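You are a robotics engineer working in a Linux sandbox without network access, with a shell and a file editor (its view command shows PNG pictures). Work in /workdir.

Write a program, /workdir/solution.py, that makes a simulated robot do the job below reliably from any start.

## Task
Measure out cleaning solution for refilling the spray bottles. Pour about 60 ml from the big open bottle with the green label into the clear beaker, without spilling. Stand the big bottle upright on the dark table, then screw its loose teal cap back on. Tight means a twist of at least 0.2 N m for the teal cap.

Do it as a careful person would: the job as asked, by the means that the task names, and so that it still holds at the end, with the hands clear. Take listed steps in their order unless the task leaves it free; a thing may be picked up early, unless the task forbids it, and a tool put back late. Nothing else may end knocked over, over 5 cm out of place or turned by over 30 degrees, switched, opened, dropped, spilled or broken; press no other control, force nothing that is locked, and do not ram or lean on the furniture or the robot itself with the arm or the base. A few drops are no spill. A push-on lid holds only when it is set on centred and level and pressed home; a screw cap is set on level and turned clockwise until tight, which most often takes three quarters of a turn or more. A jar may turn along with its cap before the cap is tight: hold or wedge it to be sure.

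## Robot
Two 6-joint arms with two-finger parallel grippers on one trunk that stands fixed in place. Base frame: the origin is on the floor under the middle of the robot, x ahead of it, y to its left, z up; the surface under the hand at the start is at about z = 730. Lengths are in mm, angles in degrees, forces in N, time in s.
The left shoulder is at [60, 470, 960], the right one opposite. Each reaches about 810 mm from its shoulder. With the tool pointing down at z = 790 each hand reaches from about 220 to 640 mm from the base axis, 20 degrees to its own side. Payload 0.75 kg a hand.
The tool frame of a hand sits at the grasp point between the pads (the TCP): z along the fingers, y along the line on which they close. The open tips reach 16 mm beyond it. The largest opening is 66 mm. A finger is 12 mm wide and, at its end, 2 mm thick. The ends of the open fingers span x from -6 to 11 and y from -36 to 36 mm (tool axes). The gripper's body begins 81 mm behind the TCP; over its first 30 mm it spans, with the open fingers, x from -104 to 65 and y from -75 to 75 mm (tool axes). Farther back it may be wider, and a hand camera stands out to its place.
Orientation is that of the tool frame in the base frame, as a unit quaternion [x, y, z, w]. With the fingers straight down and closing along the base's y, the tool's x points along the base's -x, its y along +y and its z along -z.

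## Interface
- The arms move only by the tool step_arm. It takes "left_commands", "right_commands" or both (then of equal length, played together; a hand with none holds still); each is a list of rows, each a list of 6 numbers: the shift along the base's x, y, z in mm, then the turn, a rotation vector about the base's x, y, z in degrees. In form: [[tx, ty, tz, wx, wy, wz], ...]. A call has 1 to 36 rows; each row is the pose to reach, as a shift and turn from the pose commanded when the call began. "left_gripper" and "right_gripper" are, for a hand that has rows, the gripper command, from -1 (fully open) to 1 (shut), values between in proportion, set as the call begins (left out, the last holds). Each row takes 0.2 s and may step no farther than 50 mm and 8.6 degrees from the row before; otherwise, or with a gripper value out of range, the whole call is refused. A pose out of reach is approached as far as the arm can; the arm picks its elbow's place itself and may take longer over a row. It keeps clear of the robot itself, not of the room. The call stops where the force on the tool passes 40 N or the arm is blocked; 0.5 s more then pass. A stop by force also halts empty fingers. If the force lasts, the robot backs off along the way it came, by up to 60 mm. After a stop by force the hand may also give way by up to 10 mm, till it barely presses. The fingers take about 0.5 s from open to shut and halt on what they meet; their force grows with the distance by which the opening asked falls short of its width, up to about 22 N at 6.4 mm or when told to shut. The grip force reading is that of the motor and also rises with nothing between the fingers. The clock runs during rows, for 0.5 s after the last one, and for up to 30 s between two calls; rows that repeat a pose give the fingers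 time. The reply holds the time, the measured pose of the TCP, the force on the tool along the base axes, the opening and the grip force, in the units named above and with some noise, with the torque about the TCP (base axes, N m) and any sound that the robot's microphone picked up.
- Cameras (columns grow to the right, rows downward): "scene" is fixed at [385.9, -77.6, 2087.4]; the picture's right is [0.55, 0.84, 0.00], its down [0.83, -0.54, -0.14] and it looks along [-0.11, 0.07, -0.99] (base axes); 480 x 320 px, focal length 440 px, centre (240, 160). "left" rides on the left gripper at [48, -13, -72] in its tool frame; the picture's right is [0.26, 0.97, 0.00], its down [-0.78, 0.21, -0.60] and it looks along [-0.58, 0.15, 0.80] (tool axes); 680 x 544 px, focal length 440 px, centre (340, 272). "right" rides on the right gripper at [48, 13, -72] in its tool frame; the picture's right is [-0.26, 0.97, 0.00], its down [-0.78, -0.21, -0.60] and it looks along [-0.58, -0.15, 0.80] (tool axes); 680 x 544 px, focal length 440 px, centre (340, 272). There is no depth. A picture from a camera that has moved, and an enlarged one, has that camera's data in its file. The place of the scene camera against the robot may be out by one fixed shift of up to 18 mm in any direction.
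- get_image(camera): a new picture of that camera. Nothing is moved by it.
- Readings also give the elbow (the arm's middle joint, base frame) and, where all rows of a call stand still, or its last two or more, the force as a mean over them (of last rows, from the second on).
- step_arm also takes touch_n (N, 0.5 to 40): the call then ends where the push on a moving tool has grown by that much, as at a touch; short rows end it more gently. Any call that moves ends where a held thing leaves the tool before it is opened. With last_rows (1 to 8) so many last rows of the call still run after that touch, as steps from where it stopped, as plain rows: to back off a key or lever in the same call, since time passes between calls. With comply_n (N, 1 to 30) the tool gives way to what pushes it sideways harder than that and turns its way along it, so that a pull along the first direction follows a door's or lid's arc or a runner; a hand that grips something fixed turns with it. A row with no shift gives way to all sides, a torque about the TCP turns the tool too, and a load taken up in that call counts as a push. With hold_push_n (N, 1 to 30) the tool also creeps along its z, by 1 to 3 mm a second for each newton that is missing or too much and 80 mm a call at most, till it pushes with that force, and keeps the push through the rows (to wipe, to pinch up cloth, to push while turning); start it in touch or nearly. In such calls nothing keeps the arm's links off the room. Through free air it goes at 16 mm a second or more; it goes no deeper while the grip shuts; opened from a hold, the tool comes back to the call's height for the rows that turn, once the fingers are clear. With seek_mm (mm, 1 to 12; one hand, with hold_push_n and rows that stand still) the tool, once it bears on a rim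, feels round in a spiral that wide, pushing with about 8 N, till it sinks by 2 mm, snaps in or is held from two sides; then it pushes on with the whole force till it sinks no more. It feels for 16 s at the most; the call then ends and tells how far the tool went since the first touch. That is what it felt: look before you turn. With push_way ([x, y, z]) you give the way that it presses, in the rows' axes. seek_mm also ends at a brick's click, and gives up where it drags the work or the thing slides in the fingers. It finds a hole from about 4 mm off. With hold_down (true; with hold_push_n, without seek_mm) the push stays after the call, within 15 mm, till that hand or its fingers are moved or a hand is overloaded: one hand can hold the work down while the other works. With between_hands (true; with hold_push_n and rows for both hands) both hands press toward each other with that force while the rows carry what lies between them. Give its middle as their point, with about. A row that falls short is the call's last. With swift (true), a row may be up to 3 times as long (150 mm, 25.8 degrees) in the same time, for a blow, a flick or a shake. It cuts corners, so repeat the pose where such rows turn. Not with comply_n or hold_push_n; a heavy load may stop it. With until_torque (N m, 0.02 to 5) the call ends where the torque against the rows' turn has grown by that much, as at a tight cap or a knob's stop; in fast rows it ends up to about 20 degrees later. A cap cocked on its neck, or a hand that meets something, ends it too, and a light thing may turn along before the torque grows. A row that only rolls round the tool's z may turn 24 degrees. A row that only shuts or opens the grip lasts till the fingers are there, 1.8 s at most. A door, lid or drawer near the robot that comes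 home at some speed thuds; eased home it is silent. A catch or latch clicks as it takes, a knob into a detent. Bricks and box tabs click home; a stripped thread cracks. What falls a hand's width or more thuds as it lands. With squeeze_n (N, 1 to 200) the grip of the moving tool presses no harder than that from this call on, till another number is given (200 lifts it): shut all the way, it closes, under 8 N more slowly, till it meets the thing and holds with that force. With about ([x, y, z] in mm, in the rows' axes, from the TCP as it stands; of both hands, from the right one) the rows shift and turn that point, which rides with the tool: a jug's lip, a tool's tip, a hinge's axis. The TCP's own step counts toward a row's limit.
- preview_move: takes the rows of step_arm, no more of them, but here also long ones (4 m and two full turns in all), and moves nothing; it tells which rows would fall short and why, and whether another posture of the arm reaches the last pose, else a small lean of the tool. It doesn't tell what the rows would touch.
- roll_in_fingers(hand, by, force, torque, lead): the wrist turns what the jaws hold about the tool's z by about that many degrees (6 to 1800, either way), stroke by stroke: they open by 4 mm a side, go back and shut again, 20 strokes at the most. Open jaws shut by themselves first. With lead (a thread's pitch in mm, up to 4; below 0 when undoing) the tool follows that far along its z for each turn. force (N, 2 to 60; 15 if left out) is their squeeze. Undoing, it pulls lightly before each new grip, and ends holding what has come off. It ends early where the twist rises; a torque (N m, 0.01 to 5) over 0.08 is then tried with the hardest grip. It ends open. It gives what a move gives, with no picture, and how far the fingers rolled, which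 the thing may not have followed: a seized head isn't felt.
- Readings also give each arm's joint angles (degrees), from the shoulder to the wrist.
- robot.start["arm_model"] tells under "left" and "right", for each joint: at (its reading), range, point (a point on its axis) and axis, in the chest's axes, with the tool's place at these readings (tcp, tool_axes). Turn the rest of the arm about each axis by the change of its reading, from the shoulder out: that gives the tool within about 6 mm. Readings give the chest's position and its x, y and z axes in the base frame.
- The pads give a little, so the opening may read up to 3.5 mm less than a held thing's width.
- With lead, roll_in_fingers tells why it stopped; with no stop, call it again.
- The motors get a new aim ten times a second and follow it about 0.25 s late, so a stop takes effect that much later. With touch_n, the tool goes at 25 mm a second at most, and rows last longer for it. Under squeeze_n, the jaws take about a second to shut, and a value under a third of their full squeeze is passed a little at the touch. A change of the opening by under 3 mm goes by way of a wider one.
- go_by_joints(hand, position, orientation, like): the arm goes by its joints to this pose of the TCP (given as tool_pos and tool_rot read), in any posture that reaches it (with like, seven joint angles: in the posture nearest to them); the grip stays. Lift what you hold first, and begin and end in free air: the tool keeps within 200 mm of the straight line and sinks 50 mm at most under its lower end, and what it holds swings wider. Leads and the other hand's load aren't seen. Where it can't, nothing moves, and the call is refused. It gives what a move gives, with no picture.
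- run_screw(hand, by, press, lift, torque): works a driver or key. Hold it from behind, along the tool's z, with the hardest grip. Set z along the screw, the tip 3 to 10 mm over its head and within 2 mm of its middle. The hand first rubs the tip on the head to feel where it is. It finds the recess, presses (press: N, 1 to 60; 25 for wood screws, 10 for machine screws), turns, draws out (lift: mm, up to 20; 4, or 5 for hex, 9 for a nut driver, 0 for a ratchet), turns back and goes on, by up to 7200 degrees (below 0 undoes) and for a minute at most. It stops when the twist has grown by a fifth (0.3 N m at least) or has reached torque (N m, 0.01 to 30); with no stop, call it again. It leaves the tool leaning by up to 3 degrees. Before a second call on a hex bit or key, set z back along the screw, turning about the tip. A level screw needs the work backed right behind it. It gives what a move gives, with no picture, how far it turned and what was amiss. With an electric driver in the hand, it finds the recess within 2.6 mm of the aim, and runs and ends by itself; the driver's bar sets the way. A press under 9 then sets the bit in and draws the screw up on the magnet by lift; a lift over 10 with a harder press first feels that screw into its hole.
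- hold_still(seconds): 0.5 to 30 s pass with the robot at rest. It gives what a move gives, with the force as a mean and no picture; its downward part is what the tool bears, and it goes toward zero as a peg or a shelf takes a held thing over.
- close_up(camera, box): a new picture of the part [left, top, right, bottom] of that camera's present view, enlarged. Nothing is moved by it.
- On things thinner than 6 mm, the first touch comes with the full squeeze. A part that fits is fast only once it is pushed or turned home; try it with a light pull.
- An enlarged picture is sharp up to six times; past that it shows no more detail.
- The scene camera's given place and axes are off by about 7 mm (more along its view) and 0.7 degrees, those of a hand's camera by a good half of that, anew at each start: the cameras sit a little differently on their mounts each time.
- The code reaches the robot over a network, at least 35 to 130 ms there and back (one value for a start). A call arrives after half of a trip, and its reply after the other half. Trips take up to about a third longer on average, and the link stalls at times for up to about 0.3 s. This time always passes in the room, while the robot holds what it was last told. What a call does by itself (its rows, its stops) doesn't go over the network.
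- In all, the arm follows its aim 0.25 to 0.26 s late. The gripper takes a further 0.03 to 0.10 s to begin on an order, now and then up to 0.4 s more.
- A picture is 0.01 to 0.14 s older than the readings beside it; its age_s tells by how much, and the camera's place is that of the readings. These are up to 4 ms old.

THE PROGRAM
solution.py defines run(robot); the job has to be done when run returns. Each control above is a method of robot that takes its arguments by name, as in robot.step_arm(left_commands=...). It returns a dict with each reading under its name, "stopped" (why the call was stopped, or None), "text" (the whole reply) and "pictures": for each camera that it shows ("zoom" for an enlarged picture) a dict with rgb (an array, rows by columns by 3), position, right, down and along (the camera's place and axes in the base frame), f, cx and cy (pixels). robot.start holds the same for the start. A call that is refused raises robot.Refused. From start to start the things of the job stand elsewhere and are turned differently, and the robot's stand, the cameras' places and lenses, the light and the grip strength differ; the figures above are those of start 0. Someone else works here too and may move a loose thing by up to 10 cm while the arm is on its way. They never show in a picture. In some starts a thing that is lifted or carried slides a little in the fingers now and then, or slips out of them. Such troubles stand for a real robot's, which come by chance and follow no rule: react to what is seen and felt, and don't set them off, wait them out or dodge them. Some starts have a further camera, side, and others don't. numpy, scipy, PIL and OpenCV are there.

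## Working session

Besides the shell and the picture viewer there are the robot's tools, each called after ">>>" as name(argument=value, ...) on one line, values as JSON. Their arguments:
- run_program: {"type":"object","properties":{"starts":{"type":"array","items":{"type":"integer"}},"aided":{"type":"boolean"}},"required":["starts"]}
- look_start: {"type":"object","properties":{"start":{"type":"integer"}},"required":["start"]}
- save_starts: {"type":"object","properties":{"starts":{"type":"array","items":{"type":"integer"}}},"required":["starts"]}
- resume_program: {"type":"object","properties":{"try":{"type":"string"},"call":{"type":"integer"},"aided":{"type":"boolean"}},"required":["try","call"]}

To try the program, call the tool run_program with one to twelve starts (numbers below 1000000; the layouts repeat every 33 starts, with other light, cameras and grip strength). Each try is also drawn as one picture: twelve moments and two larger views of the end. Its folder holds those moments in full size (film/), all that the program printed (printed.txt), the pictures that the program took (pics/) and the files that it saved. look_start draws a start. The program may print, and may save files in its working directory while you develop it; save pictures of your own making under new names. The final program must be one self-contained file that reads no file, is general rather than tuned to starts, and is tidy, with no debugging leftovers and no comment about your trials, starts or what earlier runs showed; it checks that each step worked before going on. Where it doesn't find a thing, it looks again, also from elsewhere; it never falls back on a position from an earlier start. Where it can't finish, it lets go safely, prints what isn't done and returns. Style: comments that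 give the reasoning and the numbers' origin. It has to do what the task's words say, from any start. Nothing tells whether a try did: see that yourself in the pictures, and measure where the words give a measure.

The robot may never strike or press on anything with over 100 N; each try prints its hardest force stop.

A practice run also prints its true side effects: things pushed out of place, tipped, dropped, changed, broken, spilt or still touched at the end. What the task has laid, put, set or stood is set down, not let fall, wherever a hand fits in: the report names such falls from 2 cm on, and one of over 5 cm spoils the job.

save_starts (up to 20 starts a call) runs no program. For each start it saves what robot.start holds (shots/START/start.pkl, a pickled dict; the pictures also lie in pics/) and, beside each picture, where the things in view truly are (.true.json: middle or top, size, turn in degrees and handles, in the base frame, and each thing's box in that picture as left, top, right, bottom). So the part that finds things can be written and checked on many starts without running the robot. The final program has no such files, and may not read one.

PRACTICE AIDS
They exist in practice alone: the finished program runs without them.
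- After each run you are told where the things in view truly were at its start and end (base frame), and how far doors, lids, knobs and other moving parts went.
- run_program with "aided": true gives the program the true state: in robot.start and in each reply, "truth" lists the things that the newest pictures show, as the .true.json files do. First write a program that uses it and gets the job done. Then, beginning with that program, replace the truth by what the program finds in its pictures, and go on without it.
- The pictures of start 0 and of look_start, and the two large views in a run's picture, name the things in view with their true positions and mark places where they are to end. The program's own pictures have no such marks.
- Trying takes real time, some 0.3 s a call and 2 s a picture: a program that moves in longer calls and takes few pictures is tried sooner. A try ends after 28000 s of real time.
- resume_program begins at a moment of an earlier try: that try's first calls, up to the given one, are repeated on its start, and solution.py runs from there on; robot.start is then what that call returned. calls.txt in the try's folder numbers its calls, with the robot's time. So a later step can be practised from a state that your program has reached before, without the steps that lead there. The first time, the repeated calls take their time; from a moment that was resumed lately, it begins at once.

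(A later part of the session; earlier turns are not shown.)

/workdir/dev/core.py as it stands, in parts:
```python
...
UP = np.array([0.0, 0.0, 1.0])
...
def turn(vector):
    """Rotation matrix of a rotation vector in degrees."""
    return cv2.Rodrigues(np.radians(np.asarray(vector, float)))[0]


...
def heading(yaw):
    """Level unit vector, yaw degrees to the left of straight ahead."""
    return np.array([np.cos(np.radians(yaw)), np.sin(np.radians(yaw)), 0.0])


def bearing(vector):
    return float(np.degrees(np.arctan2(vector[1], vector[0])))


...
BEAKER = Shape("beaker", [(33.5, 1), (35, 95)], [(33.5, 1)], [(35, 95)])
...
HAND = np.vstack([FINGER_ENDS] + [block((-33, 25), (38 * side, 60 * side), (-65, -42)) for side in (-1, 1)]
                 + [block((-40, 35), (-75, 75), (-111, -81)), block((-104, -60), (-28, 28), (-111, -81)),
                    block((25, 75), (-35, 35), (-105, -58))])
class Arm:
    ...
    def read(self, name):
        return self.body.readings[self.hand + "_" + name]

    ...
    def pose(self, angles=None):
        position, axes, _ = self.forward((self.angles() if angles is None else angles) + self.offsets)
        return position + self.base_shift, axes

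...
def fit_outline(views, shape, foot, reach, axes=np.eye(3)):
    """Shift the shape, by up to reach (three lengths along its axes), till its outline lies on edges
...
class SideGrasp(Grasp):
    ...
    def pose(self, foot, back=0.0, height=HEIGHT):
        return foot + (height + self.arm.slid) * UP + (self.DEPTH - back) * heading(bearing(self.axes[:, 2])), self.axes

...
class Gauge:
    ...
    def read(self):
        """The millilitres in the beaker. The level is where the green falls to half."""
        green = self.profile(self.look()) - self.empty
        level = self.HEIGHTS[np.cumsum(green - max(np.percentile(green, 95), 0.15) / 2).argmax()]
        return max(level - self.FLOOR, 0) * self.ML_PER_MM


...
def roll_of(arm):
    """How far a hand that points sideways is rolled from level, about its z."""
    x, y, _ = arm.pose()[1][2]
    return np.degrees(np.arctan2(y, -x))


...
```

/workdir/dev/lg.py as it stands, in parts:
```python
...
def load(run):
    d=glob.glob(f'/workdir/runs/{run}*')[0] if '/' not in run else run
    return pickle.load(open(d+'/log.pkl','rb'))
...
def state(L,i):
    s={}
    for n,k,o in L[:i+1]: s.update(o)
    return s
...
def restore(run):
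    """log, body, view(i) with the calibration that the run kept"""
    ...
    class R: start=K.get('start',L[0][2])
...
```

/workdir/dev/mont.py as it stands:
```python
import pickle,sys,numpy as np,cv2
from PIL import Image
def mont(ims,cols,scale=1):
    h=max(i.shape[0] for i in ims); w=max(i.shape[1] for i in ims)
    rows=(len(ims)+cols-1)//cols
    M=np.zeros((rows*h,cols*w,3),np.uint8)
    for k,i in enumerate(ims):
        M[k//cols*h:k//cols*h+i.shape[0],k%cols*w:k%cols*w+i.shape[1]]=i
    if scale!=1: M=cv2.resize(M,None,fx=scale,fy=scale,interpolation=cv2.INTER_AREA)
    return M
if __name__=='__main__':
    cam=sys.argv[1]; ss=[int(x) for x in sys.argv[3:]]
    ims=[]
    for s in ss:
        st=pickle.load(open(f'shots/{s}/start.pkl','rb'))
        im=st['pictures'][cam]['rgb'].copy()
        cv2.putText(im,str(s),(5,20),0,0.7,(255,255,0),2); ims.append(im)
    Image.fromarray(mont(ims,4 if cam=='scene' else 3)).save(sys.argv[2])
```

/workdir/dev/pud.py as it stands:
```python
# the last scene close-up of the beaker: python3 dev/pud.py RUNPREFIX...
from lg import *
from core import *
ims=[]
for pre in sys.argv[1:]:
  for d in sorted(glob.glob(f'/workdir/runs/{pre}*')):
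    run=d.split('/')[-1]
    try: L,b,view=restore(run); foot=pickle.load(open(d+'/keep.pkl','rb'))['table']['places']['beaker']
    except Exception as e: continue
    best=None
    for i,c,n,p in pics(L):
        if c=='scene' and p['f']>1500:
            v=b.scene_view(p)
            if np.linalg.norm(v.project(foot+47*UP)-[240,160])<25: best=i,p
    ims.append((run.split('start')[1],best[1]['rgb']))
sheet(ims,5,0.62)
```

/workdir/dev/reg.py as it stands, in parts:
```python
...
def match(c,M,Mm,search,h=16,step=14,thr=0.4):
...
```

```bash
cd /workdir; python3 dev/sm.py 038 | cut -c1-330; grep -v -E '^(slide|pour [0-9]|flow|seen|turn|locate)' runs/038_start208/notes.txt; python3 dev/pud.py 038 2>&1 | tail -3
```

```text
198 | move bottle Pinch right[305, -45] | POUR l1 r19.61 [330.-45. | mouth [1, 1, 0]0.49 | ml 60.87 | CAP right 90.0 held | slid 2.09 | seat x1 held[1.0, -0.22, 0.33, 0.81] turned 445.0 tw [0.01, 0.08, 0.23, 0.27, 0.43] firm 2.0 | low {'bottle': 0.44, 'cap': 0.56, 'beaker': 0.64}
199 | POUR l1 r11.64 [330.-45. | mouth [0, -2, -5]0.46 | mouth [0, 0, 0]0.48 | ml 60.19 | CAP right -75.0 held | slid 9.03 | seat x4 held[-2.0, -0.33, 8.67, 0.69] turned 445.0 tw [0.12, 0.13, 0.24, 0.35, 0.41] firm 2.0 | low {'bottle': 0.45, 'cap': 0.51, 'beaker': 0.6}
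200 | POUR l1 r16.85 [330.-45. | mouth [2, -1, -2]0.47 | ml 49.31 | ml 56.79 | move cap right [-0.39[300, -245] | CAP right -240.0 held | slid 2.34 | seat x1 held[-0.67, -0.44, 1.22, 0.74] turned 455.0 tw [0.04, 0.27, 0.32, 0.36, 0.44] firm 2.0 | low {'bottle': 0.44, 'cap': 0.44, 'beaker': 0.69}
208 | POUR r-1 r14.59 [255.-45. | locate bottle 77 [1.94 8.24 0.83] 0.45 | mouth [1, 2, -12]0.38 | mouth [0, 0, 0]0.37 | ml 37.07 | ml 58.83 | move bottle Pinch right[430, -120] | move cap right [[325, -270] | CAP right -120.0 held | slid -0.9 | seat x8 held[-0.78, -0.56, -0.44, 0.78] turned 450.0 tw [0.07, 0.19, 0.26, 0.36, 0.4
210 | POUR r-1 r15.76 [280.-20. | mouth [2, 1, -4]0.4 | ml 60.19 | CAP right -90.0 held | locate bottle 207 [  0.83 -12.22  -1.39] 0.61 | locate bottle 211 [-0.11  8.67 -0.89] 0.57 | slid -1.34 | seat x3 held[-1.44, -0.44, -0.56, 0.75] turned 465.0 tw [0.36, 0.37, 0.28, 0.15, 0.42] firm 2.0 | low {'bottle': 0.45, 'cap': 0.64, 'b
211 | move bottle Pinch right[330, -70] | POUR l1 r19.83 [330.-70. | mouth [2, -3, 0]0.55 | ml 60.87 | CAP right 90.0 held | slid 0.19 | seat x1 held[-0.56, -0.33, -0.22, 0.79] turned 450.0 tw [0.19, 0.36, 0.38, 0.38, 0.46] firm 2.0 | low {'bottle': 0.47, 'cap': 0.65, 'beaker': 0.65}
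places [ 298.02 -118.43  730.  ] [ 357.04 -200.87  730.  ] [339.06  31.65 730.  ] tab -85.83
pour right -1 14.59 spot [255. -45. 730.]
over [ 0.64  0.38 -1.14]
down [-0.12  0.84 -0.23]
close bottle 57.8
mouth 121 [  1.36   2.27 -12.35] 0.38
aim [-8.23 14.4   1.55]
mouth 125 [-0.37 -0.28 -0.04] 0.37
aim [-0.26 -0.5  -3.04]
rest 37.07
rest 58.83
put [0.21 1.88 1.  ]
move bottle Pinch right [ 430. -120.  730.]
down [ 0.11 -0.18  0.89]
close bottle 20.4
put [ 1.24  1.64 -0.19]
move cap right [ 0.    0.41 -0.91] [ 325. -270.  730.]
down [ 0.18 -0.83  0.98]
close cap 25.0
put [2.61 2.02 0.22]
cap right -120.0 held
over [ 0.1  -0.59 -0.78]
down [ 1.31 -0.32 -0.18]
close bottle 58.4
down [-0.66  0.73 -0.66]
close cap 24.4
held 347 [-0.56 -0.56 -0.89] 0.78
over neck 0 [ 0.19 -1.35 -3.37]
pressed [-0.86  2.76 -0.44]
held 358 [-0.78 -0.56 -0.56] 0.79
over neck 1 [ 0.64 -0.81 -4.23]
pressed [-0.93  3.22 -0.98]
held 369 [-0.67 -0.44 -0.67] 0.78
over neck 2 [ 1.69 -1.16 -3.76]
pressed [-1.38  2.48 -0.93]
held 381 [-0.78 -0.44 -0.56] 0.78
over neck 3 [ 0.45 -1.2  -4.34]
pressed [-0.04  1.49 -0.89]
held 393 [-0.89 -0.56 -0.56] 0.77
over neck 4 [ 1.48 -0.07 -3.73]
pressed [-0.38  1.48 -0.96]
held 405 [-1.   -0.56 -0.33] 0.77
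over neck 5 [ 0.39 -0.64 -3.45]
pressed [-0.78  2.63 -1.18]
held 414 [-0.78 -0.44 -0.33] 0.78
over neck 6 [ 0.54 -1.41 -6.32]
pressed [ 1.36  1.88 -1.22]
held 428 [-0.78 -0.56 -0.44] 0.78
over neck 7 [ 0.93 -0.25 -3.33]
pressed [-1.03  2.22 -9.36]
slid -0.9
close cap 23.3
```

View /tmp/a.png

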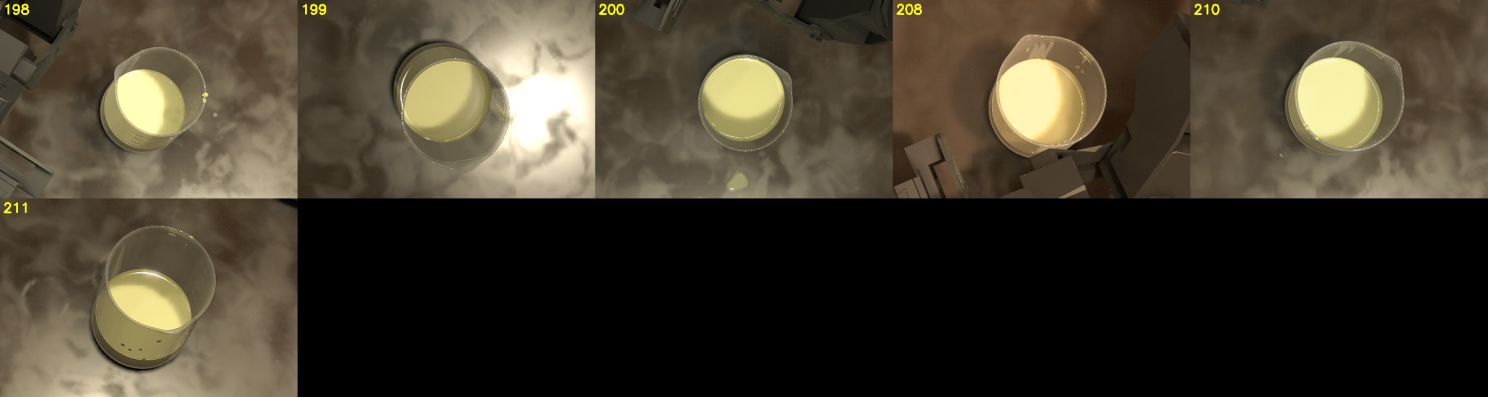

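```bash
cd /workdir && for s in 200 208; do echo == $s; grep -E '^(pour [0-9]|flow|rest)' runs/038_start$s/notes.txt | tr '\n' ';' ; echo; done; echo; grep -A22 '^cap ' runs/038_start199/notes.txt | grep -v -E '^(seen|turn)'; grep -E '^(held|over neck|pressed|slid |close cap)' runs/038_start199/notes.txt;  grep -E '^locate bottle' runs/038_start210/notes.txt
```

```text
== 200
pour 129 138.3 69.32 0.0 1.5;pour 131 139.2 71.08 0.0 1.5;pour 133 140.0 72.21 0.0 1.5;pour 135 140.8 73.97 0.0 1.5;pour 137 141.6 75.53 0.0 1.5;pour 139 142.6 77.17 0.0 1.5;pour 141 143.4 78.6 0.0 1.5;pour 143 144.5 80.01 0.0 1.5;pour 145 145.3 81.28 0.0 1.5;pour 147 146.1 83.25 0.0 1.5;pour 151 146.9 84.62 26.64 0.0;flow 10.43 37.07 1.1;pour 155 147.9 84.62 37.07 0.0;flow 8.27 43.9 0.85;rest 49.31;pour 171 157.2 83.75 55.43 0.0;flow 1.13 56.56 1.93;pour 175 158.2 83.76 56.56 0.8;flow 1.13 57.7 0.93;rest 56.79;
== 208
pour 130 160.5 70.02 0.0 1.5;pour 132 161.4 71.03 0.0 1.5;pour 134 162.2 72.0 0.0 1.5;pour 136 163.1 73.48 0.0 1.5;pour 138 163.9 74.98 0.0 1.5;pour 140 164.8 76.33 0.0 1.5;pour 142 165.6 78.17 0.0 1.5;pour 144 166.4 79.37 0.0 1.5;pour 146 167.3 81.31 0.0 1.5;pour 148 168.2 82.46 0.0 1.5;pour 152 169.0 84.22 30.26 0.0;flow 13.22 46.13 -0.05;rest 37.07;pour 168 177.5 83.59 43.64 0.0;flow 2.49 46.13 4.46;pour 172 178.5 83.59 46.13 0.8;flow 1.81 47.49 5.8;pour 176 179.5 84.62 47.27 0.8;flow 2.56 51.05 2.39;pour 180 180.5 85.28 51.8 0.8;flow 3.76 56.59 -0.19;rest 58.83;

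cap right -75.0 held
locate bottle 217 [0. 0. 0.] 0.9
locate cap 218 [0. 0. 0.] 0.74
locate beaker 219 [0. 0. 0.] 0.67
locate bottle 221 [-0.65  2.31 -0.37] 0.58
locate cap 222 [0. 0. 0.] 0.74
locate beaker 223 [0. 0. 0.] 0.67
locate bottle 225 [ 1.11 -2.56  1.  ] 0.58
locate cap 226 [0. 0. 0.] 0.74
locate beaker 227 [0. 0. 0.] 0.67
locate bottle 229 [0.67 0.   0.67] 0.45
over [-0.53  0.76 -0.36]
down [-0.03 -0.57  0.64]
close bottle 59.0
close cap 24.0
held 253 [ 0.22 -0.33  6.33] 0.34
over neck 0 [-0.12  0.72 -2.97]
pressed [0.81 0.18 2.39]
held 259 [ 0.   -0.44  6.67] 0.35
over neck 1 [-0.7   0.46 -3.95]
pressed [1.07 0.46 2.16]
held 267 [-1.11 -0.11  7.89] 0.8
over neck 2 [-0.76  0.16 -2.15]
pressed [1.23 0.71 1.04]
held 275 [-2.   -0.33  8.67] 0.69
over neck 3 [-0.81  0.08 -0.96]
pressed [ 0.94 -0.38 -8.45]
slid 9.03
close cap 23.6
locate bottle 68 [1.11 0.19 0.  ] 0.87
locate bottle 73 [0.15 0.   0.  ] 0.87
locate bottle 77 [ 6.11  4.72 -0.56] 0.59
locate bottle 81 [-2.22 -1.78  1.44] 0.63
locate bottle 85 [-2.44 -2.22 -0.89] 0.53
locate bottle 201 [-1.73  0.99  0.  ] 0.86
locate bottle 203 [0.15 0.   0.  ] 0.87
locate bottle 207 [  0.83 -12.22  -1.39] 0.61
locate bottle 211 [-0.11  8.67 -0.89] 0.57
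locate bottle 215 [0.22 2.22 0.89] 0.45
locate bottle 243 [ 0.17 -0.17 -1.33] 0.68
locate bottle 329 [ 0.22 -0.22  0.  ] 0.92
```

```bash
cd /workdir && cat > dev/looks.py <<'EOF'
import glob,re,numpy as np,sys
np.set_printoptions(suppress=True,linewidth=200,precision=1)
for f in sorted(sum([glob.glob(f'runs/{p}*/notes.txt') for p in sys.argv[1:]],[])):
    L=open(f).read().split('\n'); S=[]
    for l in L:
        m=re.match(r'locate bottle (\d+) \[(.*)\] (.*)',l)
        if m: S.append((int(m[1]),np.array(m[2].split(),float),float(m[3])))
        if l.startswith('over ['):
            a=S[-3:]; print(f[5:17],a[0][0],[round(float(np.linalg.norm(x[1])),1) for x in a],sum(x[1] for x in a),[x[2] for x in a])
EOF
python3 dev/looks.py 031 034 037 038; python3 dev/lg.py 038_start208 4 0.55 146 148 150 151 152 154 156 160 2>&1 | tail -1; python3 dev/lg.py 038_start208 | tr ' ' '\n' | awk -F'[a-z]' '$1>140 && $1<170' | tr '\n' ' '
```

```text
031_start135 150 [0.7, 2.4, 3.1] [ 0.6  0.9 -1.8] [0.7, 0.67, 0.53]
031_start135 331 [2.9, 7.1, 2.5] [ 0.2 -1.8  2.1] [0.63, 0.71, 0.37]
031_start138 77 [5.8, 4.6, 2.0] [0.9 0.5 0.8] [0.48, 0.59, 0.32]
031_start138 222 [2.6, 3.9, 4.0] [2.7 3.1 5.9] [0.49, 0.47, 0.36]
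031_start138 255 [6.4, 5.7, 6.6] [1.2 3.8 5.7] [0.49, 0.46, 0.39]
031_start142 77 [4.7, 8.2, 4.1] [ 1.1  0.1 -1.3] [0.49, 0.48, 0.43]
031_start143 77 [0.7, 0.2, 0.9] [0.2 0.6 0.7] [0.67, 0.68, 0.44]
031_start143 118 [3.1, 3.4, 1.9] [-0.  -0.2  2.5] [0.59, 0.6, 0.46]
031_start143 254 [4.2, 4.5, 1.8] [ 0.2 -1.4  2.1] [0.61, 0.6, 0.43]
031_start146 109 [2.9, 1.8, 3.5] [ 1.9 -0.7  2.4] [0.6, 0.67, 0.49]
031_start146 374 [8.1, 7.1, 2.6] [ 2.1 -0.9  1.9] [0.62, 0.59, 0.52]
031_start147 77 [7.2, 5.9, 2.5] [ 0.7 -0.1  1.8] [0.56, 0.57, 0.5]
031_start147 257 [1.9, 2.3, 1.4] [0.3 1.3 1.7] [0.66, 0.64, 0.43]
031_start157 111 [3.3, 1.0, 2.9] [ 0.2 -0.1  3.6] [0.6, 0.58, 0.53]
031_start157 347 [3.4, 0.8, 3.7] [ 0.3 -0.6  3.7] [0.61, 0.59, 0.54]
031_start162 77 [9.7, 4.3, 5.5] [0.6 0.9 2.3] [0.54, 0.57, 0.38]
031_start162 250 [5.8, 6.3, 2.9] [0.7 2.  3.8] [0.66, 0.62, 0.53]
034_start168 77 [2.9, 5.5, 2.3] [-0.7 -0.8 -1.8] [0.65, 0.64, 0.43]
034_start168 230 [6.1, 3.5, 5.5] [ 0.  -1.8  2.5] [0.65, 0.64, 0.49]
034_start169 77 [6.4, 9.3, 3.4] [ 0.  -5.2  3.2] [0.62, 0.61, 0.41]
034_start170 77 [7.1, 6.9, 2.1] [ 1.1 -1.1  0.1] [0.57, 0.46, 0.52]
034_start170 200 [10.3, 8.8, 3.0] [ 0.9 -1.3 -0.6] [0.59, 0.57, 0.5]
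034_start171 110 [12.1, 8.1, 3.0] [1.5 0.5 2.3] [0.47, 0.53, 0.43]
034_start171 266 [2.8, 3.2, 1.8] [-0.2  0.8  0.5] [0.63, 0.59, 0.44]
034_start175 77 [3.3, 7.9, 3.6] [1.4 5.4 0.6] [0.49, 0.45, 0.33]
034_start179 112 [6.0, 5.5, 1.7] [-0.1 -0.5  4.8] [0.65, 0.67, 0.5]
034_start179 278 [5.3, 5.6, 2.1] [0.9 0.2 4. ] [0.6, 0.6, 0.47]
037_start169 77 [3.1, 7.1, 3.2] [-0.4 -5.   3.9] [0.62, 0.62, 0.41]
037_start169 218 [3.3, 1.8, 5.6] [ 2.1 -2.7  2.3] [0.64, 0.6, 0.46]
037_start172 77 [3.8, 2.9, 1.7] [1.5 0.3 2.4] [0.67, 0.6, 0.47]
037_start172 216 [10.6, 8.0, 3.3] [ 1.7 -0.3  2.6] [0.66, 0.6, 0.47]
037_start173 77 [2.6, 0.7, 0.7] [-0.1 -1.6  3.3] [0.68, 0.64, 0.47]
037_start173 125 [3.9, 0.9, 0.9] [-0.2  1.2  4.8] [0.68, 0.66, 0.44]
037_start173 220 [5.2, 1.6, 1.2] [0.3 1.9 2.8] [0.63, 0.61, 0.43]
037_start173 363 [7.9, 5.4, 2.2] [0.5 1.1 4.6] [0.64, 0.54, 0.46]
037_start173 550 [5.4, 2.5, 1.7] [0.  1.4 5.3] [0.64, 0.67, 0.47]
037_start174 77 [1.5, 1.0, 1.1] [-1.1 -0.9  1.3] [0.72, 0.66, 0.44]
037_start174 225 [9.1, 8.9, 1.7] [-0.  -0.4  4.6] [0.64, 0.59, 0.48]
037_start175 77 [4.8, 8.7, 3.4] [3.2 4.8 1.1] [0.45, 0.45, 0.38]
037_start176 77 [6.8, 7.1, 0.7] [-1.2  0.6  1.7] [0.64, 0.69, 0.45]
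037_start176 128 [9.6, 6.4, 3.1] [ 0.8 -0.4  2. ] [0.61, 0.58, 0.43]
037_start176 271 [6.5, 4.1, 5.8] [1.  0.1 1.2] [0.62, 0.59, 0.41]
038_start198 111 [4.0, 4.9, 0.4] [-0.5 -1.5 -0.9] [0.67, 0.62, 0.49]
038_start198 255 [4.4, 4.6, 0.9] [-0.2 -0.9 -0.8] [0.6, 0.63, 0.44]
038_start199 77 [2.4, 1.2, 1.3] [ 1.9 -0.4  1.5] [0.6, 0.59, 0.46]
038_start199 221 [2.4, 3.0, 0.9] [ 1.1 -0.2  1.3] [0.58, 0.58, 0.45]
038_start200 77 [2.7, 0.6, 2.1] [ 2.5 -0.9  3.3] [0.6, 0.55, 0.44]
038_start200 270 [2.1, 1.2, 1.0] [0.8 0.3 1.7] [0.64, 0.62, 0.51]
038_start208 77 [8.5, 1.6, 7.2] [2.2 4.2 5.7] [0.45, 0.49, 0.39]
038_start208 315 [3.4, 5.0, 2.5] [-1.2  0.5  1.3] [0.7, 0.63, 0.51]
038_start210 77 [7.7, 3.2, 3.4] [ 1.5  0.7 -0. ] [0.59, 0.63, 0.53]
038_start210 207 [12.3, 8.7, 2.4] [ 0.9 -1.3 -1.4] [0.61, 0.57, 0.45]
038_start211 117 [4.0, 4.2, 1.8] [ 0.4 -1.3  3. ] [0.67, 0.62, 0.47]
038_start211 266 [4.5, 7.0, 2.3] [ 0.3 -0.3  2.6] [0.65, 0.56, 0.47]
142lz 144lz 146lz 148lz 150lz 151lz 152lz 154lz 155lz 156lz 159lz 160lz 161lz 162lz 164lz 166lz 167lz 168lz 
```

```bash
cd /workdir && python3 dev/lg.py 038_start208 4 0.55 146 148 150 151 152 154 156 160
```

```text
(no output)
```

View /tmp/a.png

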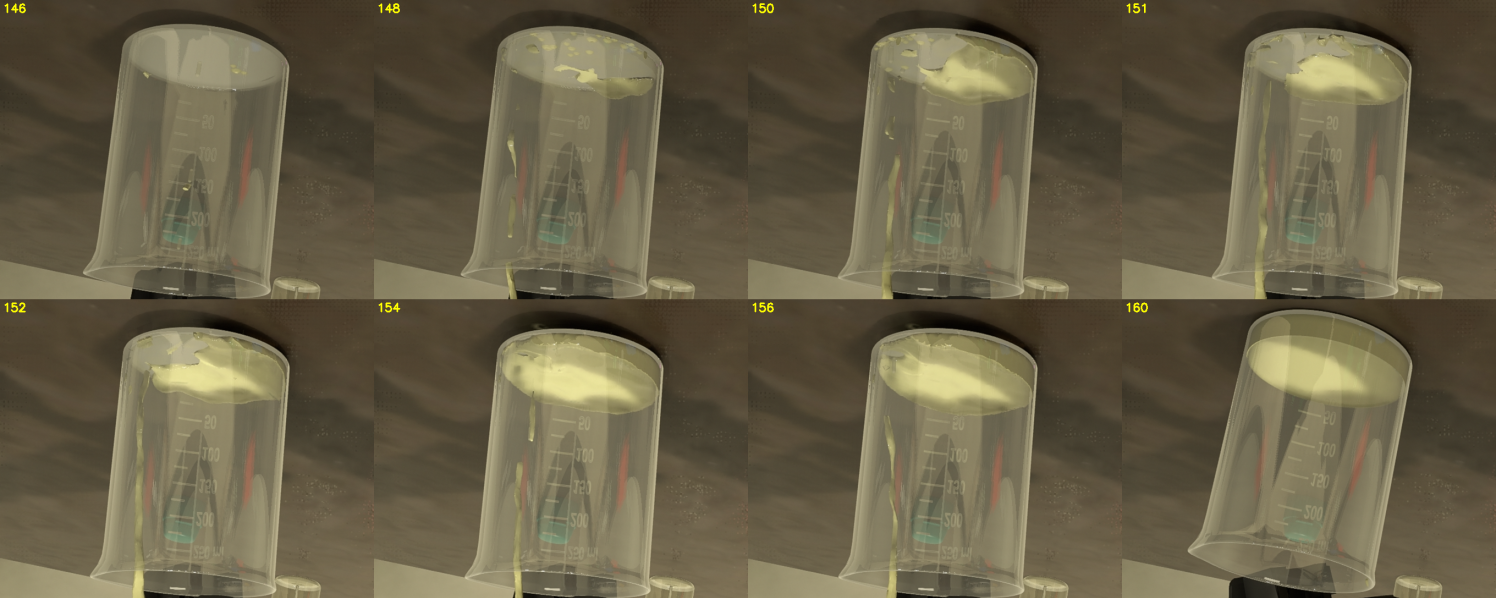

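```bash
cd /workdir && python3 - <<'EOF'
import sys; sys.path.insert(0,'dev')
from lg import *
L=load('038_start208')
for i in list(range(112,130))+list(range(152,170)):
    n,k,o=L[i]; s=state(L,i)
    print(i,n,k.get('camera',''),[x for x in k if 'commands' in x],s['time_s'],s['left_joint angles'],s['left_wrist_force'],o.get('stopped'))
EOF
grep -E '^locate beaker' runs/038_start208/notes.txt | sed -n 1,30p
```

```text
112 close_up scene [] 144.9 [4.1, -14.7, 0.0, 126.7, 43.4, 66.9, -95.1] [1.2, 1.3, 5.9] None
113 close_up scene [] 144.9 [4.1, -14.7, 0.0, 126.7, 43.4, 66.9, -95.1] [1.2, 1.3, 5.9] None
114 step_arm  ['left_commands'] 147.1 [4.2, 0.6, 0.0, 137.7, 54.6, 50.2, -116.6] [2.0, 1.2, 5.8] None
115 step_arm  ['left_commands'] 148.0 [4.2, 0.6, 0.0, 137.7, 54.7, 50.2, -116.8] [2.5, 0.9, -4.7] None
116 close_up left [] 148.0 [4.2, 0.6, 0.0, 137.7, 54.7, 50.2, -116.8] [2.5, 0.9, -4.7] None
117 close_up left [] 148.0 [4.2, 0.6, 0.0, 137.7, 54.7, 50.2, -116.8] [2.5, 0.9, -4.7] None
118 close_up left [] 148.0 [4.2, 0.6, 0.0, 137.7, 54.7, 50.2, -116.8] [2.5, 0.9, -4.7] None
119 step_arm  ['right_commands'] 152.6 [4.2, 0.6, 0.0, 137.7, 54.7, 50.2, -116.8] [2.0, -0.4, -3.8] None
120 close_up left [] 152.6 [4.2, 0.6, 0.0, 137.7, 54.7, 50.2, -116.8] [2.0, -0.4, -3.8] None
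121 close_up scene [] 152.6 [4.2, 0.6, 0.0, 137.7, 54.7, 50.2, -116.8] [2.0, -0.4, -3.8] None
122 step_arm  ['right_commands'] 155.0 [4.2, 0.6, 0.0, 137.7, 54.7, 50.2, -116.8] [2.8, 0.1, -3.7] None
123 step_arm  ['right_commands'] 156.6 [4.2, 0.5, 0.0, 137.7, 54.7, 50.2, -116.8] [1.2, -0.9, -4.8] None
124 close_up left [] 156.6 [4.2, 0.5, 0.0, 137.7, 54.7, 50.2, -116.8] [1.2, -0.9, -4.8] None
125 close_up scene [] 156.6 [4.2, 0.5, 0.0, 137.7, 54.7, 50.2, -116.8] [1.2, -0.9, -4.8] None
126 step_arm  ['right_commands'] 158.1 [4.2, 0.5, 0.0, 137.7, 54.7, 50.2, -116.8] [1.8, -0.7, -3.5] None
127 step_arm  ['right_commands'] 159.5 [4.2, 0.5, 0.0, 137.7, 54.7, 50.2, -116.8] [3.1, -0.3, -2.8] None
128 close_up left [] 159.5 [4.2, 0.5, 0.0, 137.7, 54.7, 50.2, -116.8] [3.1, -0.3, -2.8] None
129 step_arm  ['right_commands'] 160.5 [4.2, 0.5, 0.0, 137.7, 54.7, 50.2, -116.8] [3.2, -0.4, -3.1] None
152 close_up left [] 169.0 [4.2, 0.4, 0.0, 137.7, 54.7, 50.2, -116.8] [2.4, -0.3, -2.7] None
153 step_arm  ['right_commands'] 170.2 [4.2, 0.4, 0.0, 137.7, 54.7, 50.2, -116.8] [2.6, 0.1, -1.7] None
154 close_up left [] 170.2 [4.2, 0.4, 0.0, 137.7, 54.7, 50.2, -116.8] [2.6, 0.1, -1.7] None
155 close_up left [] 170.2 [4.2, 0.4, 0.0, 137.7, 54.7, 50.2, -116.8] [2.6, 0.1, -1.7] None
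156 close_up left [] 170.2 [4.2, 0.4, 0.0, 137.7, 54.7, 50.2, -116.8] [2.6, 0.1, -1.7] None
157 step_arm  ['right_commands'] 171.6 [4.2, 0.4, 0.0, 137.7, 54.7, 50.2, -116.8] [2.2, -0.6, -2.8] None
158 hold_still  [] 174.1 [4.2, 0.4, 0.0, 137.7, 54.7, 50.2, -116.8] [1.5, -0.1, -2.1] None
159 close_up left [] 174.1 [4.2, 0.4, 0.0, 137.7, 54.7, 50.2, -116.8] [1.5, -0.1, -2.1] None
160 close_up left [] 174.1 [4.2, 0.4, 0.0, 137.7, 54.7, 50.2, -116.8] [1.5, -0.1, -2.1] None
161 close_up left [] 174.1 [4.2, 0.4, 0.0, 137.7, 54.7, 50.2, -116.8] [1.5, -0.1, -2.1] None
162 close_up left [] 174.1 [4.2, 0.4, 0.0, 137.7, 54.7, 50.2, -116.8] [1.5, -0.1, -2.1] None
163 step_arm  ['right_commands'] 176.4 [4.2, 0.4, 0.0, 137.7, 54.7, 50.2, -116.8] [2.2, -0.4, -3.2] None
164 close_up left [] 176.4 [4.2, 0.4, 0.0, 137.7, 54.7, 50.2, -116.8] [2.2, -0.4, -3.2] None
165 step_arm  ['right_commands'] 177.5 [4.2, 0.4, 0.0, 137.7, 54.7, 50.2, -116.8] [2.6, -0.4, -1.2] None
166 close_up left [] 177.5 [4.2, 0.4, 0.0, 137.7, 54.7, 50.2, -116.8] [2.6, -0.4, -1.2] None
167 close_up left [] 177.5 [4.2, 0.4, 0.0, 137.7, 54.7, 50.2, -116.8] [2.6, -0.4, -1.2] None
168 close_up left [] 177.5 [4.2, 0.4, 0.0, 137.7, 54.7, 50.2, -116.8] [2.6, -0.4, -1.2] None
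169 step_arm  ['right_commands'] 178.5 [4.2, 0.4, 0.0, 137.7, 54.7, 50.2, -116.8] [2.2, 0.2, -3.0] None
locate beaker 70 [ 0.56 -1.85  0.  ] 0.79
locate beaker 75 [0.15 0.   0.  ] 0.79
locate beaker 79 [0. 0. 0.] 0.79
locate beaker 83 [0. 0. 0.] 0.79
locate beaker 91 [0. 0. 0.] 0.79
locate beaker 101 [0. 0. 0.] 0.79
locate beaker 113 [-1.63  0.44  0.  ] 0.73
locate beaker 116 [0.6  2.42 0.43] 0.78
locate beaker 117 [ 0.   -0.17 -0.17] 0.78
locate beaker 128 [-0.17  0.    0.17] 0.79
locate beaker 159 [ 0.67 -1.    0.17] 0.74
locate beaker 164 [0.   0.33 0.17] 0.73
locate beaker 187 [-0.17 -0.17  0.  ] 0.75
locate beaker 213 [ 1.48 -0.3   0.  ] 0.78
locate beaker 236 [0. 0. 0.] 0.78
locate beaker 246 [0.3  0.15 0.  ] 0.8
locate beaker 252 [ 0.3  -1.19  0.  ] 0.77
locate beaker 256 [-0.59  0.89  0.  ] 0.78
locate beaker 276 [0.   0.15 0.  ] 0.78
locate beaker 287 [0. 0. 0.] 0.78
locate beaker 290 [0. 0. 0.] 0.78
locate beaker 293 [0. 0. 0.] 0.78
locate beaker 313 [-0.89 -0.59  0.  ] 0.78
locate beaker 317 [0.15 0.   0.  ] 0.81
locate beaker 330 [0.   0.15 0.  ] 0.85
```

```bash
cd /workdir && python3 - <<'EOF'
import sys; sys.path.insert(0,'dev')
from lg import *
L=load('038_start208')
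for i in (117,128,154,156,159,160,161,164):
    n,k,o=L[i]; p=o['pictures']['zoom']; print(i,k['box'],p['position'],p['right'],p['along'],p['f'],p['cx'],p['cy'],p.get('age_s'))
EOF
python3 dev/lg.py 038_start208 4 0.5 117 128 156 159 160 161 164 187
```

```text
117 [204, 164, 371, 297] [308.5 405.  907. ] [ 0.92  0.33 -0.21] [ 0.27 -0.93 -0.26] 1789.4 553.8 441.0 0.041
128 [204, 162, 371, 296] [308.9 404.9 907.6] [ 0.92  0.33 -0.21] [ 0.27 -0.93 -0.26] 1784.1 553.1 446.6 0.049
154 [203, 161, 370, 295] [308.9 404.9 908. ] [ 0.92  0.33 -0.21] [ 0.27 -0.93 -0.26] 1784.1 557.2 450.6 0.037
156 [203, 161, 370, 295] [308.9 404.9 908.3] [ 0.92  0.33 -0.21] [ 0.27 -0.93 -0.26] 1784.1 557.2 450.6 0.041
159 [204, 161, 370, 295] [308.9 404.9 908.4] [ 0.92  0.33 -0.21] [ 0.27 -0.93 -0.26] 1784.1 555.2 450.6 0.04
160 [204, 162, 370, 295] [308.9 404.9 908.4] [ 0.92  0.33 -0.21] [ 0.27 -0.93 -0.26] 1797.5 556.8 449.9 0.038
161 [204, 162, 370, 295] [308.9 404.9 908.4] [ 0.92  0.33 -0.21] [ 0.27 -0.93 -0.26] 1797.5 556.8 449.9 0.051
164 [204, 162, 370, 295] [308.9 404.9 908.4] [ 0.92  0.33 -0.21] [ 0.27 -0.93 -0.26] 1797.5 556.8 449.9 0.019
```

View /tmp/a.png

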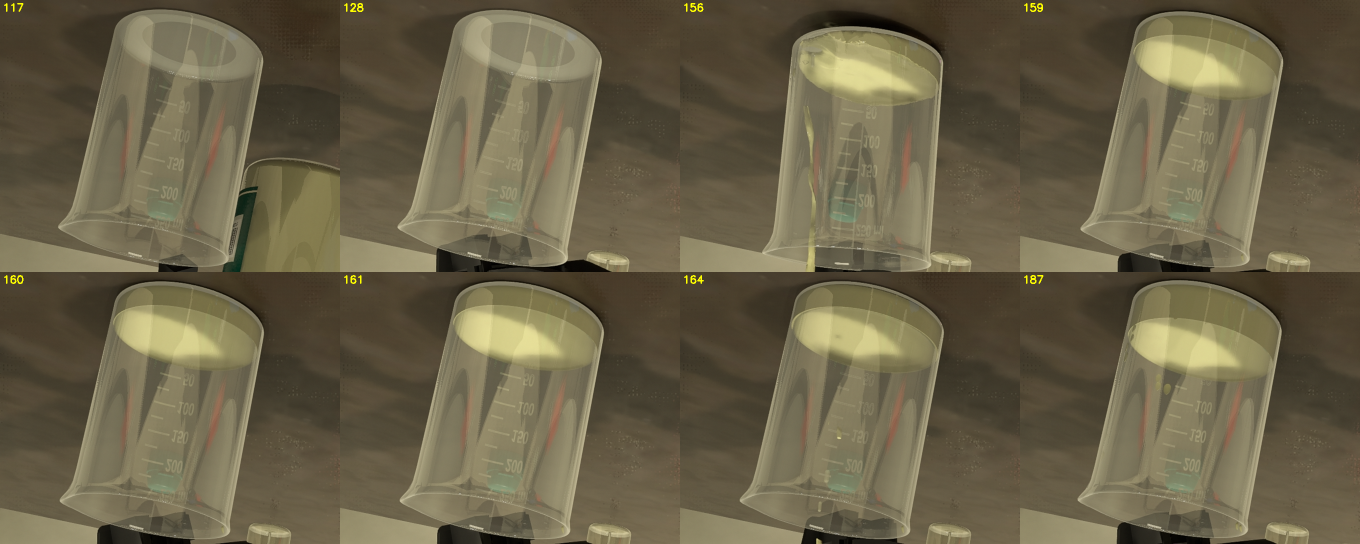

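```bash
cd /workdir && python3 dev/lg.py 038_start208 4 0.55 120 121 124 125 134 138 140 142 144 146 168 180; ls runs/038_start208/film; python3 - <<'EOF'
import sys; sys.path.insert(0,'dev')
from lg import *
import core
L,b,view=restore('038_start208'); a=b.arms['right']
for i in [119,122,123,126,127]+list(range(129,150,2))+[153,157,163,165,169,173,177]:
    b.readings=state(L,i); p,R=a.pose(); print(i,p,round(core.roll_of(a),1),a.read('wrist_force'),a.read('torque'),a.read('width'))
EOF
```

```text
00_0s.png
01_23s.png
02_40s.png
03_82s.png
04_130s.png
05_164s.png
06_197s.png
07_277s.png
08_328s.png
09_413s.png
10_483s.png
11_573s.png
119 [418.25  10.34 859.27] -61.7 [3.4, 3.2, -4.9] [0.04, 0.1, 0.06] 57.0
122 [408.53  25.52 879.18] -61.4 [-0.1, -3.7, -13.4] [0.39, -0.11, 0.13] 57.0
123 [410.6   25.09 863.73] -61.6 [-8.4, -10.6, 6.4] [-0.28, 0.34, -0.1] 57.0
126 [410.9   25.3  864.03] -61.5 [-0.1, -1.4, -6.2] [0.42, -0.14, 0.07] 57.0
127 [411.02  25.13 864.62] -69.7 [-0.4, -1.3, -3.5] [-0.26, 0.24, 0.06] 57.0
129 [411.22  25.13 864.81] -70.0 [0.0, -1.9, -2.5] [-0.29, 0.23, 0.02] 57.0
131 [410.51  25.72 864.83] -71.0 [-1.0, -0.5, -5.9] [0.4, -0.02, -0.05] 57.0
133 [410.83  25.75 865.22] -72.0 [0.4, 0.6, -3.8] [-0.45, 0.55, 0.08] 57.0
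135 [411.54  25.36 866.  ] -73.5 [2.6, 1.2, -3.2] [-0.5, 0.52, 0.07] 57.0
137 [411.52  25.82 866.92] -75.0 [0.8, 1.5, -4.1] [-0.17, 0.5, -0.07] 57.0
139 [411.65  25.65 867.51] -76.3 [-0.1, -0.3, -1.8] [-0.31, 0.63, -0.08] 57.0
141 [413.    25.39 868.51] -78.2 [1.5, 0.4, -3.6] [-0.45, 0.59, 0.08] 57.0
143 [413.1   25.49 869.02] -79.4 [0.7, 0.5, -2.4] [-0.47, 0.67, -0.02] 57.0
145 [412.94  25.35 869.8 ] -81.3 [-1.2, -3.3, -0.3] [-0.44, 0.55, 0.0] 57.0
147 [413.05  25.54 870.01] -82.5 [-4.7, -6.3, -1.5] [0.18, 0.3, 0.04] 57.0
149 [413.04  26.12 871.02] -84.2 [0.5, -0.4, 0.0] [-0.53, 0.68, -0.04] 57.0
153 [413.16  26.25 871.3 ] -84.6 [0.9, -1.2, -2.0] [-0.02, 0.18, 0.11] 57.0
157 [412.27  26.75 870.51] -69.3 [-0.8, -2.0, -1.4] [0.11, -0.02, 0.11] 57.0
163 [412.16  26.65 870.21] -83.5 [0.7, 3.2, -2.8] [0.01, 0.18, -0.12] 57.0
165 [412.14  26.52 870.02] -83.6 [0.5, 1.8, -3.2] [0.04, 0.15, -0.07] 57.0
169 [412.24  26.42 869.92] -83.6 [1.0, 2.5, -3.0] [0.0, 0.15, -0.07] 57.0
173 [412.44  26.03 869.31] -84.6 [0.6, -1.1, -4.5] [0.37, -0.15, 0.16] 57.0
177 [411.26  26.74 869.12] -85.3 [-0.7, 0.9, -1.5] [-0.23, 0.29, -0.15] 57.0
```

View /tmp/a.png

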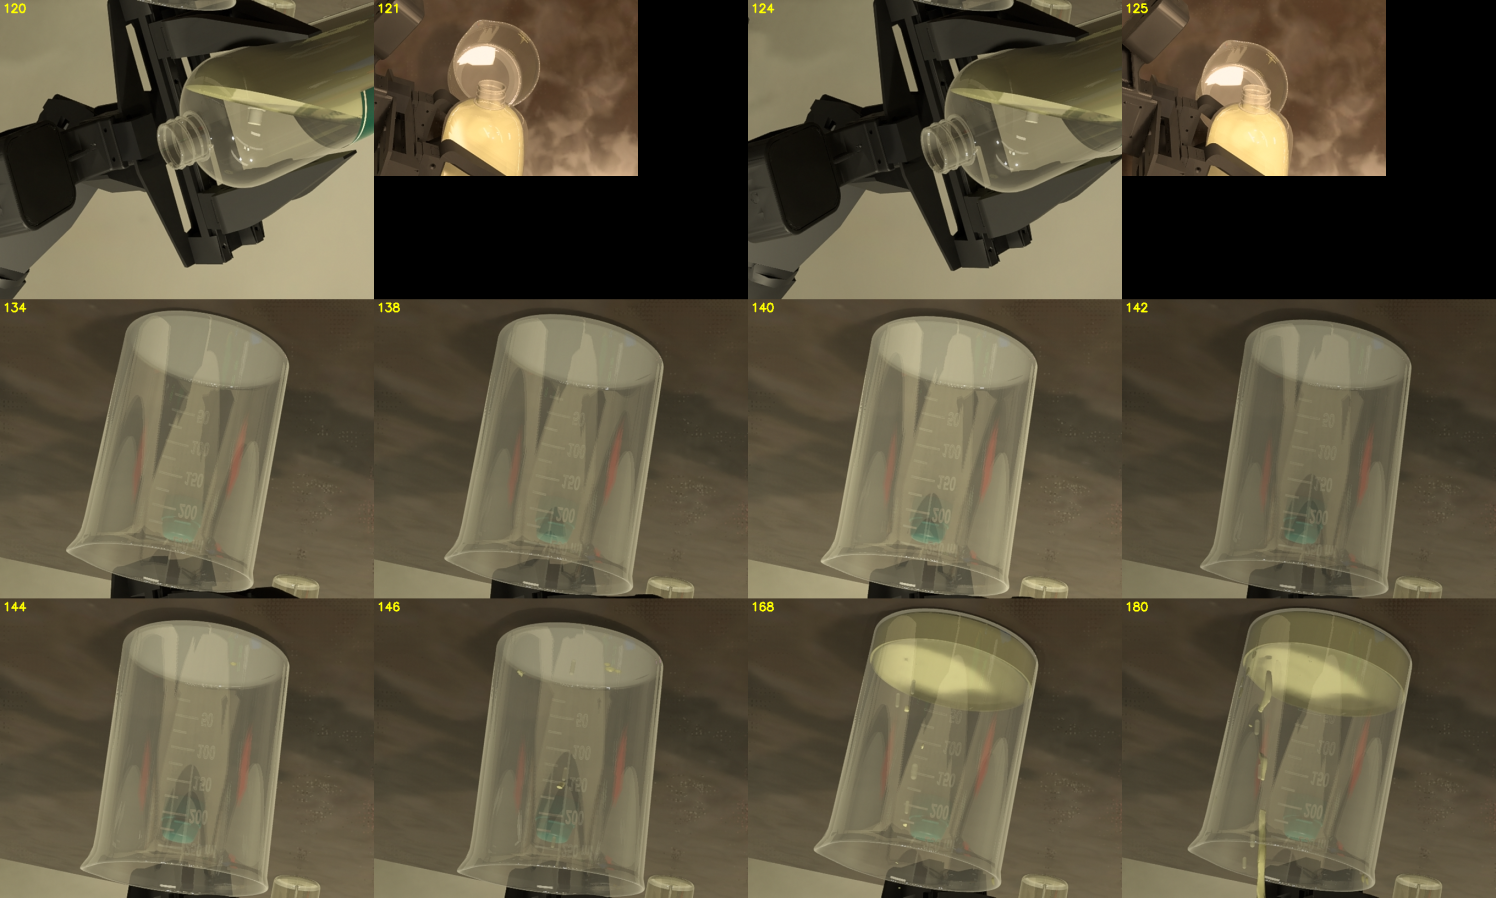

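```bash
cd /workdir && cat > dev/hook.py <<'EOF'
import sys,re; sys.path.insert(0,'dev')
from lg import *
import core; from core import *
np.set_printoptions(precision=1)
for d in sorted(sum([glob.glob(f'runs/{p}*') for p in sys.argv[1:]],[])):
    run=d[5:]; N=open(d+'/notes.txt').read().split('\n')
    P=[l.split() for l in N if re.match(r'pour \d',l)]
    if not P: continue
    L,b,view=restore(run); first=int(P[0][1])
    K=np.array([l for l in N if l.startswith('places')][0].split('[')[3].split(']')[0].split(),float); G=None
    for l in N:
        m=re.match(r'locate beaker (\d+) \[(.*)\] (.*)',l)
        if m and int(m[1])<first:
            if L[int(m[1])][1]['camera']=='scene': K=K+np.array(m[2].split(),float)
            else: G=(K if G is None else G)+np.array(m[2].split(),float)
    w=L[first][1]['camera']; a=b.arms[w].other; out=[]
    b.readings=state(L,first); p,R=a.pose(); z=heading(bearing(R[:,2])); s=np.sign(roll_of(a)); way=heading(bearing(R@[-1,0,0]))
    way=np.cross(UP,z); way*=np.sign(way@(K-p))
    n=next(i for i,x in enumerate(P) if float(x[4])>6); sup=[]
    for x in (P[0],P[n-1]):
        v=view(int(x[1])); f,su=fit_outline([v],BEAKER,G,(1,1,1)); sup.append(round(float(su),2))
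    b.readings=state(L,first); gaps=[]
    for t in range(40,90,5):
        q=p+HAND@(R@turn([0,0,s*t-roll_of(a)])).T
        gaps.append(np.maximum(np.linalg.norm((q-K)[:,:2],axis=1)-35,q[:,2]-825).min())
    print(run,a.hand[0],'along %.0f lateral %.0f z %.0f'%((K-p)@way,(K-p)@z,p[2]-730),'gap %.1f'%min(gaps),sup)
EOF
python3 dev/hook.py 031 034 037 038
```

```text
031_start135 l along 84 lateral -30 z 131 gap 1.2 [0.78, 0.74]
031_start138 r along 84 lateral -23 z 136 gap 6.2 [0.73, 0.7]
031_start142 r along 86 lateral -18 z 126 gap 4.3 [0.79, 0.76]
031_start143 l along 82 lateral -30 z 132 gap 0.5 [0.73, 0.69]
031_start146 l along 87 lateral -19 z 131 gap 6.9 [0.76, 0.74]
031_start147 l along 86 lateral -20 z 130 gap 5.9 [0.8, 0.74]
031_start157 l along 89 lateral -19 z 128 gap 6.4 [0.74, 0.73]
031_start162 l along 90 lateral -21 z 129 gap 5.5 [0.66, 0.62]
034_start168 l along 82 lateral -18 z 129 gap 4.3 [0.74, 0.68]
034_start170 l along 79 lateral -23 z 132 gap 1.9 [0.78, 0.74]
034_start171 r along 79 lateral -20 z 133 gap 4.6 [0.76, 0.73]
034_start175 r along 81 lateral -25 z 135 gap 2.1 [0.8, 0.76]
034_start179 l along 77 lateral -22 z 132 gap 1.6 [0.8, 0.78]
037_start169 l along 79 lateral -23 z 130 gap 0.8 [0.8, 0.77]
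037_start172 l along 83 lateral -18 z 130 gap 4.6 [0.74, 0.7]
037_start173 l along 82 lateral -22 z 132 gap 2.7 [0.72, 0.67]
037_start174 r along 77 lateral -25 z 134 gap 0.5 [0.77, 0.73]
037_start175 r along 79 lateral -28 z 133 gap -0.5 [0.79, 0.76]
037_start176 l along 81 lateral -21 z 129 gap 1.7 [0.76, 0.71]
038_start198 l along 79 lateral -19 z 129 gap 1.7 [0.78, 0.75]
038_start199 l along 82 lateral -22 z 131 gap 1.7 [0.75, 0.72]
038_start200 l along 81 lateral -18 z 130 gap 3.8 [0.74, 0.71]
038_start208 r along 66 lateral -31 z 135 gap -6.1 [0.77, 0.25]
038_start210 r along 82 lateral -20 z 127 gap 2.7 [0.78, 0.72]
038_start211 l along 82 lateral -22 z 129 gap 2.1 [0.77, 0.75]
```

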